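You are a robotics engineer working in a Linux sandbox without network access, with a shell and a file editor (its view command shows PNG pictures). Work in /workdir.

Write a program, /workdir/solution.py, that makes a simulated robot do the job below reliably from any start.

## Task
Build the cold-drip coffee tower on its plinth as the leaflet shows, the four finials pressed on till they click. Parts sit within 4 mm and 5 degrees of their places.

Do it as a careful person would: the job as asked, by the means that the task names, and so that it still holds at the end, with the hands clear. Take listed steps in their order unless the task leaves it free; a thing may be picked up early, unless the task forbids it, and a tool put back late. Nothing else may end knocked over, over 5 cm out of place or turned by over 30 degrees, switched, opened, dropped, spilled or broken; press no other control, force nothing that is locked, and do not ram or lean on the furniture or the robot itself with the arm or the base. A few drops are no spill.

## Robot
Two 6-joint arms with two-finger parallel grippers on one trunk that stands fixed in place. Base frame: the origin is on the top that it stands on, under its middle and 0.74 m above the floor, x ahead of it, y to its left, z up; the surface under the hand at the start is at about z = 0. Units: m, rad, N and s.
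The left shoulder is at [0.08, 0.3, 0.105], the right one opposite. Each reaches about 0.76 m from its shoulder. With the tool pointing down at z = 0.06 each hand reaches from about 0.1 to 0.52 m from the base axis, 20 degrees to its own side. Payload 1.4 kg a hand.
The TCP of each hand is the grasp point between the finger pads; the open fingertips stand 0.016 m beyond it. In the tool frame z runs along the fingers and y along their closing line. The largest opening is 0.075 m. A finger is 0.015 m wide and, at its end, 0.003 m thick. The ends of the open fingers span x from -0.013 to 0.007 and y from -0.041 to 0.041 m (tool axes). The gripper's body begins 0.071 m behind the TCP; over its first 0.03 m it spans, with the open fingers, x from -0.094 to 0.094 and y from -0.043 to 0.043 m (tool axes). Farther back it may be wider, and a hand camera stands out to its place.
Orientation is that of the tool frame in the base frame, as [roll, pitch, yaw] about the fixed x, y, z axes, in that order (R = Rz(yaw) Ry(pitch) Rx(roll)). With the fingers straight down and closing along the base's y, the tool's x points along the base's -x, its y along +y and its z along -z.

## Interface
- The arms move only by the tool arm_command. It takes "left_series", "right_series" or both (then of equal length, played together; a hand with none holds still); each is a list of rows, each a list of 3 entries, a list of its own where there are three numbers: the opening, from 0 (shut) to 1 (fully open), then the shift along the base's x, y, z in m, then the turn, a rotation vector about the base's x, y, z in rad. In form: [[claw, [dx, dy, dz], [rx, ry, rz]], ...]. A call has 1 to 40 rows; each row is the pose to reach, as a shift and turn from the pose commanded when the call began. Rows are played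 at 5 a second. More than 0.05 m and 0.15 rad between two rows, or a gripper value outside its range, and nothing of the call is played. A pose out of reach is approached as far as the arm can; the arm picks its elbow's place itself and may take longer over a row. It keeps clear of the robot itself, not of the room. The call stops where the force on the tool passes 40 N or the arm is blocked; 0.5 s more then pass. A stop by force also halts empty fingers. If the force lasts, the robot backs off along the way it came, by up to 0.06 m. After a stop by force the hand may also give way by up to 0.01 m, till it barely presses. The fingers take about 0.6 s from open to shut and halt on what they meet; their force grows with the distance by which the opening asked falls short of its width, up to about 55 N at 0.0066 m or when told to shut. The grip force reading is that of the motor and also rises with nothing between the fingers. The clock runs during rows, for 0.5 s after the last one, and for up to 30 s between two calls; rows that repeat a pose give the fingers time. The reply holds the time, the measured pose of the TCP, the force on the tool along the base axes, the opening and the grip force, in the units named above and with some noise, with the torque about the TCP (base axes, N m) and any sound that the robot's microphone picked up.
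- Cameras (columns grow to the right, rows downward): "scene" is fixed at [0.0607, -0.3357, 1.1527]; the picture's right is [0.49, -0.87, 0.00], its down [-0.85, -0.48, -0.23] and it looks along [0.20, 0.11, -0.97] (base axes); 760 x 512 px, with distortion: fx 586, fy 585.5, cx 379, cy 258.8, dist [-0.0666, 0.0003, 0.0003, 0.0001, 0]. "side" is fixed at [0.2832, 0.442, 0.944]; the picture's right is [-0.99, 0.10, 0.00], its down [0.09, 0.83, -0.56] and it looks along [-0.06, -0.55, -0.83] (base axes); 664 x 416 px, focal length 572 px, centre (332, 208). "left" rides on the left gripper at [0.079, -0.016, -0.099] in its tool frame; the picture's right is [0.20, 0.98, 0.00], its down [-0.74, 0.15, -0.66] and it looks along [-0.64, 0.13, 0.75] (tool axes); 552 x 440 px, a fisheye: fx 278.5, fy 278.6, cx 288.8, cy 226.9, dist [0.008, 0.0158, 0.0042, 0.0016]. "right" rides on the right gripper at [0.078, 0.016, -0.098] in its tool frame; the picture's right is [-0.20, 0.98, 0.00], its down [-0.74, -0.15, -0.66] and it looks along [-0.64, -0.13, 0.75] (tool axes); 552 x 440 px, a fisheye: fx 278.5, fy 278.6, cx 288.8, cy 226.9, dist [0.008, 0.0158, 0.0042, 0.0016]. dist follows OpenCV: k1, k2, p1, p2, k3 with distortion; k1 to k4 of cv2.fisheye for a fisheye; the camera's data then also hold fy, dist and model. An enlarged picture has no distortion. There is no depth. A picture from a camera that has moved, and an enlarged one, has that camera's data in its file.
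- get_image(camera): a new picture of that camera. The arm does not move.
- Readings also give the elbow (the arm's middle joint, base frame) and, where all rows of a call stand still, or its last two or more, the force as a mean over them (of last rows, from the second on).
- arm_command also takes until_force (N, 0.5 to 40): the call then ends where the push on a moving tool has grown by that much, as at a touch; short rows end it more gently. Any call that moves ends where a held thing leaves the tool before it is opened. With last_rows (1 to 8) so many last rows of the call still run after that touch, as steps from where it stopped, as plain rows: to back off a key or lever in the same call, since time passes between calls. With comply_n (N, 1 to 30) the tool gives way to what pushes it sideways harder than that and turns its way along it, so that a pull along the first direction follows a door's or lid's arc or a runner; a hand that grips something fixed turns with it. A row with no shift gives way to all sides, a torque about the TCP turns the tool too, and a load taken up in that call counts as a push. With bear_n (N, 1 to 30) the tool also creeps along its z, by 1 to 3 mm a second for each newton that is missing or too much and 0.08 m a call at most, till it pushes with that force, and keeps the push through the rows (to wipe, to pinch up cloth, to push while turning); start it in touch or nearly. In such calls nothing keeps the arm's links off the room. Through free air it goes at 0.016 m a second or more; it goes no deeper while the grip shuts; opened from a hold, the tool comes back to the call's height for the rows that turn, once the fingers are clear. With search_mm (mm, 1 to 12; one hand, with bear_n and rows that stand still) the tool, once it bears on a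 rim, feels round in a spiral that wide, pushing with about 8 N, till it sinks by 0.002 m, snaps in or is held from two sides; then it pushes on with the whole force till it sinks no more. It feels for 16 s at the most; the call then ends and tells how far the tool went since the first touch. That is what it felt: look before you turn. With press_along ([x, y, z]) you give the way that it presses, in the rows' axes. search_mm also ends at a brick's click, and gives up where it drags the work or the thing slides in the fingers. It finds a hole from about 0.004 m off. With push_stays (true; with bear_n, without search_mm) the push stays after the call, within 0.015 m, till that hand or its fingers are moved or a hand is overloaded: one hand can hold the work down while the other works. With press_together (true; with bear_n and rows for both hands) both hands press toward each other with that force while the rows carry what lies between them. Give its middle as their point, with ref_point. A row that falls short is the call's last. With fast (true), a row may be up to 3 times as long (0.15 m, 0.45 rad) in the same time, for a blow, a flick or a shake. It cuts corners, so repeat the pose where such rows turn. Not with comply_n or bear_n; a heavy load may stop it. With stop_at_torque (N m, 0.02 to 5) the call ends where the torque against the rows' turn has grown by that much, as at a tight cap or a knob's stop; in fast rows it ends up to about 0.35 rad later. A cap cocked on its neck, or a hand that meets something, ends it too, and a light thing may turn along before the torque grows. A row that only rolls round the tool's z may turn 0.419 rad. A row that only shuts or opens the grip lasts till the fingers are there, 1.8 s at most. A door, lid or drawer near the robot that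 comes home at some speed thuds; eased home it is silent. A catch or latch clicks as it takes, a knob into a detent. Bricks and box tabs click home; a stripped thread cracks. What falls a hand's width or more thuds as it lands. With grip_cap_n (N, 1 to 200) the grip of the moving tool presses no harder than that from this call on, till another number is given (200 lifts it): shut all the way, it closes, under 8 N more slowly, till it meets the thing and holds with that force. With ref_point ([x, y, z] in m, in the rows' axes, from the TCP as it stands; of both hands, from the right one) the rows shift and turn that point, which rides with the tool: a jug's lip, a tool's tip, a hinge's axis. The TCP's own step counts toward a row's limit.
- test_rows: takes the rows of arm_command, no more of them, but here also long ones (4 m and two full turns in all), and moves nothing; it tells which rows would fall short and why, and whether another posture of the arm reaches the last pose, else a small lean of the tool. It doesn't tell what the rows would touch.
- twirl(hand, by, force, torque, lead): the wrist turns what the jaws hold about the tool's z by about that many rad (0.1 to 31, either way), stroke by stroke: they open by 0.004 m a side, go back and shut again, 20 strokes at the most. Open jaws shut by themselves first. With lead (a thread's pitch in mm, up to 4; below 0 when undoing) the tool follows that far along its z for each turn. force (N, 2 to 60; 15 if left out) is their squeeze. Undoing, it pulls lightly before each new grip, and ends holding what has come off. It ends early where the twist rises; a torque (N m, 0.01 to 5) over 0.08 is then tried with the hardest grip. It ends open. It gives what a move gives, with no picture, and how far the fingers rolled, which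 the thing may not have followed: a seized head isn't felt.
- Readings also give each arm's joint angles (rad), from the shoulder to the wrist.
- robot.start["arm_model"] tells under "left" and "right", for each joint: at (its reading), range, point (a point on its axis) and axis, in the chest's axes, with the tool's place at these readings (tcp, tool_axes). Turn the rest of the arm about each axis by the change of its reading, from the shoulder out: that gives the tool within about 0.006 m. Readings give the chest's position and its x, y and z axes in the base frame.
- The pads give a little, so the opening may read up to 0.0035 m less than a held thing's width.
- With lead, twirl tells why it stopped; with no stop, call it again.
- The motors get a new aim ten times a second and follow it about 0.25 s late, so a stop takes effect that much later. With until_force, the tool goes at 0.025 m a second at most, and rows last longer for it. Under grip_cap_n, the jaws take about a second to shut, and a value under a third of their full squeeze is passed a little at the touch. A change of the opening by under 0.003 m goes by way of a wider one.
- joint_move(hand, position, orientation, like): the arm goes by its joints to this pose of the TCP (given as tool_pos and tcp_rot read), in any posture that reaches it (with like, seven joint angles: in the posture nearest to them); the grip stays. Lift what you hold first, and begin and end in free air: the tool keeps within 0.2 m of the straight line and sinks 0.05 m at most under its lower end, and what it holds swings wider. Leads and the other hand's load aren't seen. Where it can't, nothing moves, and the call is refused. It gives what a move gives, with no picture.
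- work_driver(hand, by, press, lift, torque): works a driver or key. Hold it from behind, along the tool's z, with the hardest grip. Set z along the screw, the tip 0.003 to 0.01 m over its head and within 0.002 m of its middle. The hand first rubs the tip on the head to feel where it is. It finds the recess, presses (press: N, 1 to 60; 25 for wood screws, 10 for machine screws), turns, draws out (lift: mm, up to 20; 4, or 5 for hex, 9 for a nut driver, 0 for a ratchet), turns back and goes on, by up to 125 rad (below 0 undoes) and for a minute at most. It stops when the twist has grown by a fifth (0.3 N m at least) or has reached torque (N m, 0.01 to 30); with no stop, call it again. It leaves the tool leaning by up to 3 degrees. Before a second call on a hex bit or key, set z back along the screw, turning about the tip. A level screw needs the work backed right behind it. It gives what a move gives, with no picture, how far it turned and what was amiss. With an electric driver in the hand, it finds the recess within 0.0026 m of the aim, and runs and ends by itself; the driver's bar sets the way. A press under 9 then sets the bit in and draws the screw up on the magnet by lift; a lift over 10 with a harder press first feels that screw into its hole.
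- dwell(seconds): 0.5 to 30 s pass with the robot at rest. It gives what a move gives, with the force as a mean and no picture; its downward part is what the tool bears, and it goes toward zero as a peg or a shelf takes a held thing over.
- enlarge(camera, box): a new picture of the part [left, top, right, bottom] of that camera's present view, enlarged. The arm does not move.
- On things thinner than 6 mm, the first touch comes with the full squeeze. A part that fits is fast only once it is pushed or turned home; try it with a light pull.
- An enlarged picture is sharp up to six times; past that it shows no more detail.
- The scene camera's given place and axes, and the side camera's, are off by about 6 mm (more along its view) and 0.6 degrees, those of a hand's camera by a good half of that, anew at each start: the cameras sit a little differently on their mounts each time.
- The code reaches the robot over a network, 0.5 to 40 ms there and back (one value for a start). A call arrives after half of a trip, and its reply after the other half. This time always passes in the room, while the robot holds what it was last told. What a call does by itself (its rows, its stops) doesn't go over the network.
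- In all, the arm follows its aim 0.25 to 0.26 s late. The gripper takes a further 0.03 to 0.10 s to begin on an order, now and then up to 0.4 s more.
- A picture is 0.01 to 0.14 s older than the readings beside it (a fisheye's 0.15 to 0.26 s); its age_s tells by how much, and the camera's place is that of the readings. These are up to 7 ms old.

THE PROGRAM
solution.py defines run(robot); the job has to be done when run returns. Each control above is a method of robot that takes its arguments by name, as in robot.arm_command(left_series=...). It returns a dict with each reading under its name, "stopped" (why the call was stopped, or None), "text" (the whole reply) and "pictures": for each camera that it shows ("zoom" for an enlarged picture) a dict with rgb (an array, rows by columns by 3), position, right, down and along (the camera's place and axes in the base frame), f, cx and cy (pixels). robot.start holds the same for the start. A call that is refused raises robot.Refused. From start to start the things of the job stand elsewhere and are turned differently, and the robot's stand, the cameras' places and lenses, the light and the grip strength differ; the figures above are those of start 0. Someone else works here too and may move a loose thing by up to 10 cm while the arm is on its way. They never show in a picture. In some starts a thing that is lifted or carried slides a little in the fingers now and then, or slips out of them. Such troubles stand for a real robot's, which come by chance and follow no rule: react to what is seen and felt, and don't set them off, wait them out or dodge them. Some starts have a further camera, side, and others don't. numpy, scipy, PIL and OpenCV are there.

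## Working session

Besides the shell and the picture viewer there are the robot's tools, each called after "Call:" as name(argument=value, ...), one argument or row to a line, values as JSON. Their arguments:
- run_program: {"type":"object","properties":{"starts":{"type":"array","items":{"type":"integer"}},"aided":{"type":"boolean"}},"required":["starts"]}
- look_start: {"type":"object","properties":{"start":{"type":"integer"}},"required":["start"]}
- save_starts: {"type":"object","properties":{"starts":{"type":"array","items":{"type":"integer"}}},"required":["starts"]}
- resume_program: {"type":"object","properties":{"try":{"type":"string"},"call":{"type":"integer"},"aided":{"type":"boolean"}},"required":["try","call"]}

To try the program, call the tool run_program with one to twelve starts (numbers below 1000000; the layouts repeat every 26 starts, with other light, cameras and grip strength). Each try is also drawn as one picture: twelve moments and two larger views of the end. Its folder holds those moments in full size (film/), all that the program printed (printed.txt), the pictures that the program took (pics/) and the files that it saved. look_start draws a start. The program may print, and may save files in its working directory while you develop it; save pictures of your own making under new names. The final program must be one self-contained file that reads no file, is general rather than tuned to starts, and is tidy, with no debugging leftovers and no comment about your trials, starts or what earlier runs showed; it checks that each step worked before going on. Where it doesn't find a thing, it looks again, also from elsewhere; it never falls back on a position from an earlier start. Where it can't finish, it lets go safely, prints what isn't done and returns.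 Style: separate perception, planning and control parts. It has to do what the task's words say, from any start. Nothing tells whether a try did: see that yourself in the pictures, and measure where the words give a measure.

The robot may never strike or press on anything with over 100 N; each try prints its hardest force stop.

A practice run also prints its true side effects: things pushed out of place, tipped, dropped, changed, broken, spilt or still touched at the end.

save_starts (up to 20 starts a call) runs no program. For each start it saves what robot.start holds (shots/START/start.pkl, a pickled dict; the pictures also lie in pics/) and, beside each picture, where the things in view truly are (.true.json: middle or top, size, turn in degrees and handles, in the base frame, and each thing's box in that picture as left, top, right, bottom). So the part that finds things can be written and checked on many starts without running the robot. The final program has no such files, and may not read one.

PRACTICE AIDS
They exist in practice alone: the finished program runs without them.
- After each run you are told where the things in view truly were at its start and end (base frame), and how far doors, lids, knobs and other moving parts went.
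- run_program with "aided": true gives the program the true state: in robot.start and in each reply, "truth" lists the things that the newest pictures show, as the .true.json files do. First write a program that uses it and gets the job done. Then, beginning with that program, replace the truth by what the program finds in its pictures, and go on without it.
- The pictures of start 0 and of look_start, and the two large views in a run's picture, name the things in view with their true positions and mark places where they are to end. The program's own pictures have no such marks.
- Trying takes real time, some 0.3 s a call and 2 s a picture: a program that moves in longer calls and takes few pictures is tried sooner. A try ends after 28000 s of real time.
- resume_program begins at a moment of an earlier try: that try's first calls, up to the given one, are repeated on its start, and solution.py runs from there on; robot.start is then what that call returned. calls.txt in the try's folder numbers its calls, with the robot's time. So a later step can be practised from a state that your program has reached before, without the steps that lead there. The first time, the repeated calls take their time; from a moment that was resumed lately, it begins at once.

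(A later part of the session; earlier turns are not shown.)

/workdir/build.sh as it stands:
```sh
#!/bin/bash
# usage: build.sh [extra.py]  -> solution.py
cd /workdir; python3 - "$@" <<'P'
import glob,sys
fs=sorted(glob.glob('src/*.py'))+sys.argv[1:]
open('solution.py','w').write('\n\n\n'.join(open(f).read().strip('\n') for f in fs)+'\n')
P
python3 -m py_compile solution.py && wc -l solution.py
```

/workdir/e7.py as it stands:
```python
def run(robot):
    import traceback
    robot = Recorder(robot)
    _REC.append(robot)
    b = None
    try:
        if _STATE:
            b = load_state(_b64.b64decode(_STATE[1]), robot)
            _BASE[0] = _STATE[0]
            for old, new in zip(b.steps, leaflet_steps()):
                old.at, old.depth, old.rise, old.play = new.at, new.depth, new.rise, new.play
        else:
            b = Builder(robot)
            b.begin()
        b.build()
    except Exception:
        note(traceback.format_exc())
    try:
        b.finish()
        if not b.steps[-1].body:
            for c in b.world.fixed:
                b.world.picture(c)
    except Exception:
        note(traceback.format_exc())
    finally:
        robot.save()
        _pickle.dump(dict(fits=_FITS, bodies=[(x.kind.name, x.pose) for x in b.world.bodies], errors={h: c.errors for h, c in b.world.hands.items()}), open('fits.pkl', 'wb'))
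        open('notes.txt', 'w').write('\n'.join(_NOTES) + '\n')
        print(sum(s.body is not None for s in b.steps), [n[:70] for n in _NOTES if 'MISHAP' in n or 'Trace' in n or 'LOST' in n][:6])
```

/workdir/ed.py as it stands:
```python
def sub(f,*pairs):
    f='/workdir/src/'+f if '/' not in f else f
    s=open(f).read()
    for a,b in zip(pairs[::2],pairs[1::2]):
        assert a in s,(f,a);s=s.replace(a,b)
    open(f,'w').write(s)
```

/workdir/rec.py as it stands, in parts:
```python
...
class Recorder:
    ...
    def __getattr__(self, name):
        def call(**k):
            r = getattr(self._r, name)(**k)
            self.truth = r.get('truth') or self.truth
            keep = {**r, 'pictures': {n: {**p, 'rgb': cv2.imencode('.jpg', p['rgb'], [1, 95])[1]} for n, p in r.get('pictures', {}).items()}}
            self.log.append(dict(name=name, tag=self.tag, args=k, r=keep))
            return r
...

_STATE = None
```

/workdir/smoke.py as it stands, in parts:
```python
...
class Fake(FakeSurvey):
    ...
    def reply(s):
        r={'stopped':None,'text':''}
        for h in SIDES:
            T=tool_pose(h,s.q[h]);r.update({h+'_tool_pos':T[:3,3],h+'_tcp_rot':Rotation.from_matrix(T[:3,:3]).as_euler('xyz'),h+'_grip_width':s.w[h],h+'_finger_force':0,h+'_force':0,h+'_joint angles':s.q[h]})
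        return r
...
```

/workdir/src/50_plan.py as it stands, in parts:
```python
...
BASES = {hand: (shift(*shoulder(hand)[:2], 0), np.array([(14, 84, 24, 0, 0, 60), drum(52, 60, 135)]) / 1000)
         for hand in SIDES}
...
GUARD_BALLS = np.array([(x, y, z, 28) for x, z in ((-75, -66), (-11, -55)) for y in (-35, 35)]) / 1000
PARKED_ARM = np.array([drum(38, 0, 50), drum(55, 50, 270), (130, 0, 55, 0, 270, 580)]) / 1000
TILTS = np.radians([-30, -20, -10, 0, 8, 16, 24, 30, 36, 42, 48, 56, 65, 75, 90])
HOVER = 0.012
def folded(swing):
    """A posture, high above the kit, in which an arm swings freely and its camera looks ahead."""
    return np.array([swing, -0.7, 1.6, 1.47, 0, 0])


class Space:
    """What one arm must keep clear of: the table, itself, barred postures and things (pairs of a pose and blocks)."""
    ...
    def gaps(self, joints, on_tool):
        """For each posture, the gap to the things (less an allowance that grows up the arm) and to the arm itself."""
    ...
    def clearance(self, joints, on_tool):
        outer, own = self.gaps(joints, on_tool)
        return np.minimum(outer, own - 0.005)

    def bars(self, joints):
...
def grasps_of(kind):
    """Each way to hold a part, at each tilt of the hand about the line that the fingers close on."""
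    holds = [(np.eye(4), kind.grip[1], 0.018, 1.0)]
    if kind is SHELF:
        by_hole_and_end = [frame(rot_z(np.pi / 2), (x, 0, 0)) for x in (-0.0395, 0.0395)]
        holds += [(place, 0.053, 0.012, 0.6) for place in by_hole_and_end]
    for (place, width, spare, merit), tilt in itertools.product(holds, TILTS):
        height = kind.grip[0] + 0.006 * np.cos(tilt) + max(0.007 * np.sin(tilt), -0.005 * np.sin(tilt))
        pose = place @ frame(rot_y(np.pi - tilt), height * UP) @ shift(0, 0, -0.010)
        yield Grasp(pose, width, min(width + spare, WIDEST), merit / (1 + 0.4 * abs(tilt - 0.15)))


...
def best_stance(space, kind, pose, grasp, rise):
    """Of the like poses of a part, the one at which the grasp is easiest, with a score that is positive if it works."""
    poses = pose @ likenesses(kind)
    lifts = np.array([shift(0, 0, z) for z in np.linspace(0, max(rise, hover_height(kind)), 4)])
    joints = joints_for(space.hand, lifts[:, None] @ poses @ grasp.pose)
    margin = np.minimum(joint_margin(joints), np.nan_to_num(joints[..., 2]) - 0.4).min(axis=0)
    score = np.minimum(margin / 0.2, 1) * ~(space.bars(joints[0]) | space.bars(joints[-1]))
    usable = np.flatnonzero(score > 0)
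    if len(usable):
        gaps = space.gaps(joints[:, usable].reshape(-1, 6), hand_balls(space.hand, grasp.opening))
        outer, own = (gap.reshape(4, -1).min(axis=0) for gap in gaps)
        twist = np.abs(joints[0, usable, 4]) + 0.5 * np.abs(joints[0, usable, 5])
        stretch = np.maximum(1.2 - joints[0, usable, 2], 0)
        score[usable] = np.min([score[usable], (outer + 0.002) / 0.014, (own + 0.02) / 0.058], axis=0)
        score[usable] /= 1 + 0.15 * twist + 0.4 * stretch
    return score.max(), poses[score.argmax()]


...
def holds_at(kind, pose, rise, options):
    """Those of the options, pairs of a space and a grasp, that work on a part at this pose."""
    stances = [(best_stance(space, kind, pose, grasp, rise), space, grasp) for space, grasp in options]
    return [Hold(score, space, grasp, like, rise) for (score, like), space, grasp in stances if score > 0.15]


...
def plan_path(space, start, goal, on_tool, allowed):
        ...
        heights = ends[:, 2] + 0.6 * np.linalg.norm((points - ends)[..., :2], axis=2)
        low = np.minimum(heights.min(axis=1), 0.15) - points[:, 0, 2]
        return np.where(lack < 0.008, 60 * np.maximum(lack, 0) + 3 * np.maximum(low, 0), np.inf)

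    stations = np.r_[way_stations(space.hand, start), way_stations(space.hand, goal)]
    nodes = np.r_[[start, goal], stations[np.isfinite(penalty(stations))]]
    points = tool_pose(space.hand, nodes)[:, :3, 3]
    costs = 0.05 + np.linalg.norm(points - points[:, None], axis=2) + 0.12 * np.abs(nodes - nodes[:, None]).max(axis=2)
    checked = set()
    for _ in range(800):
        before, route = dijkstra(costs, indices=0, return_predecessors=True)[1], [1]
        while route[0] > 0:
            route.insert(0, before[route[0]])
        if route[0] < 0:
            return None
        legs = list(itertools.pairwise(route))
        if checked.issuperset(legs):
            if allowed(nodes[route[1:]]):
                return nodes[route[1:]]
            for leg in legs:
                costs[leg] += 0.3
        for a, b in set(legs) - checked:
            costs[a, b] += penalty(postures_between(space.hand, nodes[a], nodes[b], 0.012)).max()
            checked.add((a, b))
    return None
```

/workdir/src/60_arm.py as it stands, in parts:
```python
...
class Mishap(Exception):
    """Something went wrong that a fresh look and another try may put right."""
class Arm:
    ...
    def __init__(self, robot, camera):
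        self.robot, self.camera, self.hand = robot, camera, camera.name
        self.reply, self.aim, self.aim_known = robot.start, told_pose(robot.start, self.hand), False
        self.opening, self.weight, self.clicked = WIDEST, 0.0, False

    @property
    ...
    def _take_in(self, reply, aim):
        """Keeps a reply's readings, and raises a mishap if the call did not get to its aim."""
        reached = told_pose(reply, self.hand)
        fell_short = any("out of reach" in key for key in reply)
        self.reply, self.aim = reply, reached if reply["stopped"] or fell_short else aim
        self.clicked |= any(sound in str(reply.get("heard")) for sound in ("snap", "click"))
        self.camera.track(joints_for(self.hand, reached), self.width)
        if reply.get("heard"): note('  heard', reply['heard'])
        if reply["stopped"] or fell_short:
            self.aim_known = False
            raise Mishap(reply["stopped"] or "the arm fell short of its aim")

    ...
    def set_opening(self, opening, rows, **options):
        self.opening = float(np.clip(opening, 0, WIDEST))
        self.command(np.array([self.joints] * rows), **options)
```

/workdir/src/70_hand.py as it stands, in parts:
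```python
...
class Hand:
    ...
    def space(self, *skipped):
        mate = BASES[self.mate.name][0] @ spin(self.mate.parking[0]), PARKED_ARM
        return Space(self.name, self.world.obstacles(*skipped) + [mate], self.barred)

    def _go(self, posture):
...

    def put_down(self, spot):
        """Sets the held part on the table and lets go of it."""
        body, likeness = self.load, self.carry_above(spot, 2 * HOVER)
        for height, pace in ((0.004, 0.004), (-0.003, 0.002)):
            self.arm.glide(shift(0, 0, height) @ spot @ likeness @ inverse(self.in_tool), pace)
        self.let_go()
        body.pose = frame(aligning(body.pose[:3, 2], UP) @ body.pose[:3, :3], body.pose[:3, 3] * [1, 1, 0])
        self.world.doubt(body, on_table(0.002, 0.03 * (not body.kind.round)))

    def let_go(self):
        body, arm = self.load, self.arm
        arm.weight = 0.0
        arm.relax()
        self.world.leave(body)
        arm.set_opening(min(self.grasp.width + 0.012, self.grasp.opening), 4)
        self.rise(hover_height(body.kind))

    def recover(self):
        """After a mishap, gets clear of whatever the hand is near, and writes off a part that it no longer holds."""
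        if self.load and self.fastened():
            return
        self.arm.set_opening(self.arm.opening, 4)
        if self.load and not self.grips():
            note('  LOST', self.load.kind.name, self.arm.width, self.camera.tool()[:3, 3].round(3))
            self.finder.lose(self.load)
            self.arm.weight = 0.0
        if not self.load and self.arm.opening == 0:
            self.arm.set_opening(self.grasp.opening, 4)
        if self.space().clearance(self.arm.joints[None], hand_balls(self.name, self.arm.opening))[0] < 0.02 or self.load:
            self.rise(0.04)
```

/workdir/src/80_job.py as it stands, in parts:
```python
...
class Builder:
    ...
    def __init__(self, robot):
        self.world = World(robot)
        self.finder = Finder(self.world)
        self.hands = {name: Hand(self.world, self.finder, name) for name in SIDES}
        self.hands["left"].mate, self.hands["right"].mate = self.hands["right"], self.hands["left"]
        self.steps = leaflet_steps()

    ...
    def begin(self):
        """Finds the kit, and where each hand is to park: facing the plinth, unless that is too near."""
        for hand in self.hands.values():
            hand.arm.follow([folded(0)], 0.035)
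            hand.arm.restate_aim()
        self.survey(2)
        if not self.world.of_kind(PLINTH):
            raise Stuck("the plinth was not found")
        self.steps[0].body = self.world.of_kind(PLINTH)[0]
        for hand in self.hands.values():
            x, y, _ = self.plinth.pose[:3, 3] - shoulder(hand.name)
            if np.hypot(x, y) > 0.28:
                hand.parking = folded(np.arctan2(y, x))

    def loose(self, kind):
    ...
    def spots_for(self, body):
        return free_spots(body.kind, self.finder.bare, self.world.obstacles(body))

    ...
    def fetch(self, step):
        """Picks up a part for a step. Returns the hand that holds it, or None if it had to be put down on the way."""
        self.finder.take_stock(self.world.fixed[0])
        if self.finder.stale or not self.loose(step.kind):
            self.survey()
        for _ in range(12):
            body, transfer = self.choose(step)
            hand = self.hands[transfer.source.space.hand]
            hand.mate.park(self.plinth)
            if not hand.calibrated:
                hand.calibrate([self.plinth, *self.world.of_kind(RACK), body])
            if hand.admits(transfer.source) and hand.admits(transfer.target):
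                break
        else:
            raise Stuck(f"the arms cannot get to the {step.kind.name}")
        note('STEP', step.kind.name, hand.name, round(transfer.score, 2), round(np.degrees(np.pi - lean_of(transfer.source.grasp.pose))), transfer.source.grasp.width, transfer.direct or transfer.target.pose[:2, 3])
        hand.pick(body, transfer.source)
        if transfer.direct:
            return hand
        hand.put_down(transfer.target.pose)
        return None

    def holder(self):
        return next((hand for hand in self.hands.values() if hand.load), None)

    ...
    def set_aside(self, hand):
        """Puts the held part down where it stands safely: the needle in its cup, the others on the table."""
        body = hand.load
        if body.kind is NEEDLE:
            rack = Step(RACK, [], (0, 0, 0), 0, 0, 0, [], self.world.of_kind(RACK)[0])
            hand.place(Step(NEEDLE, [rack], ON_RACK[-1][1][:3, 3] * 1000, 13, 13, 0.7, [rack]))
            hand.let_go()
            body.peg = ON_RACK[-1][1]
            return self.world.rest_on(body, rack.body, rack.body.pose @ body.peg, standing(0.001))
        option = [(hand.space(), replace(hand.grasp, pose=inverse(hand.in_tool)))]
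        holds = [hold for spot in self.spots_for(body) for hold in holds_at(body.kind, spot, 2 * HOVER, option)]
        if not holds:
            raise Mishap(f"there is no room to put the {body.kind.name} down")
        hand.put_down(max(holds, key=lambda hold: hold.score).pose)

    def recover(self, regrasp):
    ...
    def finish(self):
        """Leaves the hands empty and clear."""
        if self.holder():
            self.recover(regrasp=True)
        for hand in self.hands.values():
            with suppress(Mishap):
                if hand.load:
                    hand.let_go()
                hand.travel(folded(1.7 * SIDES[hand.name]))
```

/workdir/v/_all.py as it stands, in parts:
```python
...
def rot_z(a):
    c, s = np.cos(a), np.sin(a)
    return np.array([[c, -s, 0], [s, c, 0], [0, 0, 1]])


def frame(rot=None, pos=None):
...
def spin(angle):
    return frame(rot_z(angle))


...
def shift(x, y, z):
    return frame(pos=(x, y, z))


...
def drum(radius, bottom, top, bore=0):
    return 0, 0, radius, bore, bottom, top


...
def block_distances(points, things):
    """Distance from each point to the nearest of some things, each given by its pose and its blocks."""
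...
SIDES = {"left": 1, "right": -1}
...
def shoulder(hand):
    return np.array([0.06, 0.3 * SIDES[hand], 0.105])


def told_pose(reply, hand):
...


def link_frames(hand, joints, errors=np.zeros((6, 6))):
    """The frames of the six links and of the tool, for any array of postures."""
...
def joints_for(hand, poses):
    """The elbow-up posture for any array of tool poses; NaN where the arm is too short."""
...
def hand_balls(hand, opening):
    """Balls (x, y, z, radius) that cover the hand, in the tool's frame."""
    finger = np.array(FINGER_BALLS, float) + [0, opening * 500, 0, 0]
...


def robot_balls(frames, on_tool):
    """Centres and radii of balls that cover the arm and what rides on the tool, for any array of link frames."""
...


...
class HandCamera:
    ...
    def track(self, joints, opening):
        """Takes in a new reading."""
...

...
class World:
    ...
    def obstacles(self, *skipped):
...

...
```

```bash
cd /workdir && python3 - <<'E'
from ed import sub
sub('50_plan.py','''        outer, own = self.gaps(joints, on_tool)
        return np.minimum(outer, own - 0.005)
''','''        return np.minimum(*self.gaps(joints, on_tool))
''','(own + 0.02) / 0.058','(own + 0.012) / 0.042',
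'''        by_hole_and_end = [frame(rot_z(np.pi / 2), (x, 0, 0)) for x in (-0.0395, 0.0395)]
        holds += [(place, 0.053, 0.012, 0.6) for place in by_hole_and_end]
''','''        for side in (-1, 1):
            off_middle, by_hole_and_side = shift(0.03 * side, 0, 0), shift(-0.002, 0.0213 * side, 0)
            by_hole_and_end = frame(rot_z(np.pi / 2), (0.0395 * side, -0.002, 0))
            holds += [(off_middle, kind.grip[1], 0.018, 0.7), (by_hole_and_end, 0.053, 0.012, 0.6),
                      (by_hole_and_side, 0.0153, 0.011, 0.55)]
''',
'''    checked = set()
    for _ in range(800):
''','''    checked, refusals = set(), 0
    for _ in range(800):
''','''        if route[0] < 0:
            return None
''','''        if route[0] < 0 or refusals > 12:
            return None
''','''            for leg in legs:
                costs[leg] += 0.3
''','''            refusals += 1
            for leg in legs:
                costs[leg] += 0.5
''',
'PARKED_ARM = np.array([drum(38, 0, 50), drum(55, 50, 270), (130, 0, 55, 0, 270, 580)]) / 1000','PARKED_ARM = np.array([drum(55, 50, 200), (70, 0, 55, 0, 200, 270), (130, 0, 60, 0, 270, 580)]) / 1000')
sub('60_arm.py','''        self.reply, self.aim, self.aim_known = robot.start, told_pose(robot.start, self.hand), False
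''','''        self.reply, self.aim, self.aim_known = robot.start, told_pose(robot.start, self.hand), False
        self.other = None
''','''        reached = told_pose(reply, self.hand)
        fell_short = any("out of reach" in key for key in reply)
        self.reply, self.aim = reply, reached if reply["stopped"] or fell_short else aim
''','''        self.reply, self.aim = reply, aim
''','''        self.camera.track(joints_for(self.hand, reached), self.width)
''','''        self.camera.track(joints_for(self.hand, told_pose(reply, self.hand)), self.width)
''','''        if reply["stopped"] or fell_short:
            self.aim_known = False
''','''        if reply["stopped"] or any("out of reach" in key for key in reply):
            for arm in (self, self.other):
                arm.aim, arm.aim_known = told_pose(reply, arm.hand), False
''')
sub('70_hand.py','''        mate = BASES[self.mate.name][0] @ spin(self.mate.parking[0]), PARKED_ARM
        return Space(self.name, self.world.obstacles(*skipped) + [mate], self.barred)
''','''        base = BASES[self.mate.name]
        mate = [base, (base[0] @ spin(self.mate.parking[0]), PARKED_ARM)]
        return Space(self.name, self.world.obstacles(*skipped) + mate, self.barred)
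''','''        self.arm.set_opening(self.arm.opening, 4)
        if self.load and not''','''        self.arm.set_opening(self.arm.opening, 4)
        self.arm.aim_known = False
        if self.load and not''',
'''    def put_down(self, spot):
        """Sets the held part on the table and lets go of it."""
''','''    def put_down(self, spot):
        """Lets go of the held part at a spot on the table, or just above it."""
''')
sub('80_job.py','''        self.hands["left"].mate, self.hands["right"].mate = self.hands["right"], self.hands["left"]
''','''        for hand, mate in itertools.permutations(self.hands.values()):
            hand.mate, hand.arm.other = mate, mate.arm
''','''facing the plinth, unless that is too near."""''','''facing the plinth or, if that is near, turned outward."""''',
'''            if np.hypot(x, y) > 0.28:
                hand.parking = folded(np.arctan2(y, x))
''','''            hand.parking = folded(np.arctan2(y, x) + 1.3 * SIDES[hand.name] * (np.hypot(x, y) < 0.28))
''','for _ in range(12):','for _ in range(30):',
'''        holds = [hold for spot in self.spots_for(body) for hold in holds_at(body.kind, spot, 2 * HOVER, option)]
        if not holds:
            raise Mishap(f"there is no room to put the {body.kind.name} down")
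        hand.put_down(max(holds, key=lambda hold: hold.score).pose)
''','''        for height in (0, 0.006, 0.015):
            spots = [shift(0, 0, height) @ spot for spot in self.spots_for(body)]
            if holds := [hold for spot in spots for hold in holds_at(body.kind, spot, 2 * HOVER, option)]:
                return hand.put_down(max(holds, key=lambda hold: hold.score).pose)
        raise Mishap(f"there is no room to put the {body.kind.name} down")
''','''        if self.holder():
            self.recover(regrasp=True)
        for hand in self.hands.values():
            with suppress(Mishap):
                if hand.load:
                    hand.let_go()
''','''        for _ in range(3):
            if self.holder():
                self.recover(regrasp=True)
        for hand in self.hands.values():
            with suppress(Mishap):
''')
sub('./rec.py','''            r = getattr(self._r, name)(**k)
''','''            if len(self.log) > _CAP[0]:
                _CAP[0] += 60
                raise RuntimeError('CAP')
            r = getattr(self._r, name)(**k)
''','_STATE = None','_STATE = None\n_CAP = [1400]')
E
cat > j7.py <<'E'
from dev import *
S=Space('right',[])
for q in [folded(0),folded(1.5),np.r_[0,-.35,1.35,1.45,0,0],np.r_[0,.3,.5,1.45,0,0]]: print(S.gaps(q[None],hand_balls('right',.075)))
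c,r=robot_balls(link_frames('right',folded(0)),hand_balls('right',.075));g=block_distances(c,[(BASES['right'][0],PARKED_ARM)])-r
print(np.c_[c-shoulder('right')*[1,1,0],r][-18:].round(3))
E
python3 j7.py; (timeout 560 python3 smoke.py 2 9 12 > v/s1.txt 2>&1 &) ; timeout 560 python3 smoke.py 0 5 3 10; cat v/s1.txt
```

```text
(array([0.1544]), array([0.0675]))
(array([0.0805]), array([0.0675]))
(array([0.1771]), array([0.0887]))
(array([0.1792]), array([0.0991]))
[[ 0.102  0.     0.406  0.033]
 [ 0.081  0.     0.427  0.033]
 [ 0.056  0.     0.453  0.036]
 [ 0.136  0.     0.431  0.017]
 [ 0.003  0.016  0.32   0.019]
 [ 0.019  0.012  0.339  0.01 ]
 [ 0.032  0.009  0.354  0.01 ]
 [ 0.045  0.006  0.37   0.01 ]
 [ 0.058  0.003  0.385  0.01 ]
 [-0.064  0.     0.204  0.042]
 [-0.109  0.     0.258  0.042]
 [-0.15   0.     0.307  0.05 ]
 [-0.137  0.     0.387  0.042]
 [-0.089  0.     0.432  0.038]
 [-0.042  0.     0.469  0.038]
 [ 0.005  0.     0.506  0.042]
 [ 0.065  0.     0.509  0.036]
 [ 0.092  0.     0.488  0.04 ]]
0 missing ['drip filter'] plinth [ 0.26 -0.21] 15s
 done 21 calls 347 pics 369 sim 755 cpu 74 noview 0
   r:1.11/8 r:1.06/16 r:1.01/24 r:1.05/24 r:0.95/30 r:0.77/24 r:0.52/16 r:0.36/24 r:1.04/30 r:1.0/36 r:1.0/30 r:0.93/42 r:0.49/36 r:0.72/30 r:0.69/36 r:0.72/30 r:0.7/30 l:0.87/56 l:0.85/65 r:0.58/48
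3 missing ['shelf'] plinth [0.21 0.1 ] 21s
 done 21 calls 355 pics 368 sim 785 cpu 70 noview 1
   l:0.88/30 l:1.16/8 l:0.98/16 l:1.07/16 l:0.99/16 l:0.92/8 r:1.08/24 r:0.37/30 l:0.98/30 l:0.88/36 l:1.03/30 l:0.92/36 l:0.48/30 r:0.71/30 r:0.63/36 l:0.71/30 l:0.65/42 r:0.84/42 l:0.69/56 l:0.62/42
5 missing ['finial'] plinth [ 0.27 -0.11] 13s
 done 21 calls 373 pics 387 sim 823 cpu 73 noview 0
   r:0.82/48 r:1.01/30 r:0.91/42 l:1.07/16 l:0.97/24 r:0.86/8 r:1.14/16 r:0.38/24 r:0.97/36 r:0.92/48 l:1.04/30 l:0.9/36 l:0.54/36 r:0.72/30 r:0.72/30 r:0.71/30 r:0.68/30 r:1.0/36 l:0.89/56 l:0.022/[! r:0.63/42
10 missing [] plinth [0.26 0.04] 8s
 done 21 calls 357 pics 386 sim 751 cpu 79 noview 0
   r:1.19/8 l:1.07/16 l:0.96/24 l:1.07/24 l:1.02/8 l:0.92/16 r:1.07/24 r:0.38/24 l:1.03/30 l:0.91/36 l:1.03/30 l:0.96/30 l:0.54/36 l:0.71/30 r:0.66/30 l:0.7/30 l:0.66/36 r:0.98/36 l:0.93/48 l:0.022/[! r:0.63/42
9 missing ['shelf'] plinth [ 0.26 -0.18] 22s
 done 21 calls 356 pics 370 sim 795 cpu 83 noview 0
   r:1.05/24 r:1.12/16 r:0.93/36 l:1.0/24 l:0.54/30 l:0.82/30 r:1.07/24 r:0.34/48 r:1.04/30 r:1.01/30 l:0.77/36 r:0.66/65 r:0.36/24 r:0.72/30 r:0.72/30 r:0.7/30 r:0.65/42 r:0.84/42 r:0.89/56 r:0.6/42
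2 missing ['coffee cylinder', 'water flask', 'finial'] plinth [ 0.27 -0.31] 44s
 done 21 calls 380 pics 382 sim 858 cpu 123 noview 0
   r:1.13/8 r:1.07/24 r:1.04/16 r:1.06/24 r:1.02/24 r:0.64/8 r:1.07/24 r:0.37/24 r:1.02/30 r:1.0/36 r:1.03/30 r:0.99/36 s:0.053/[! r:0.56/36 r:0.7/30 r:0.69/36 r:0.7/30 f:0.019/[0.195! r:0.69/36 r:0.57/48 r:0.88/56 r:0.32/42
12 missing ['carafe', 'lid'] plinth [ 0.27 -0.41] 25s
 done 21 calls 344 pics 360 sim 758 cpu 83 noview 0
   r:0.61/10 r:1.12/16 r:1.04/8 r:1.13/8 r:1.07/8 r:0.92/16 r:1.08/24 r:0.37/30 r:1.03/30 r:0.98/30 r:1.03/30 r:0.99/36 r:0.46/36 r:0.71/30 r:0.69/30 r:0.69/30 r:0.38/48 r:0.79/42 r:0.89/56 r:0.63/42
```

```bash
cd /workdir && ./build.sh rec.py e7.py
```

```text
2251 solution.py
```

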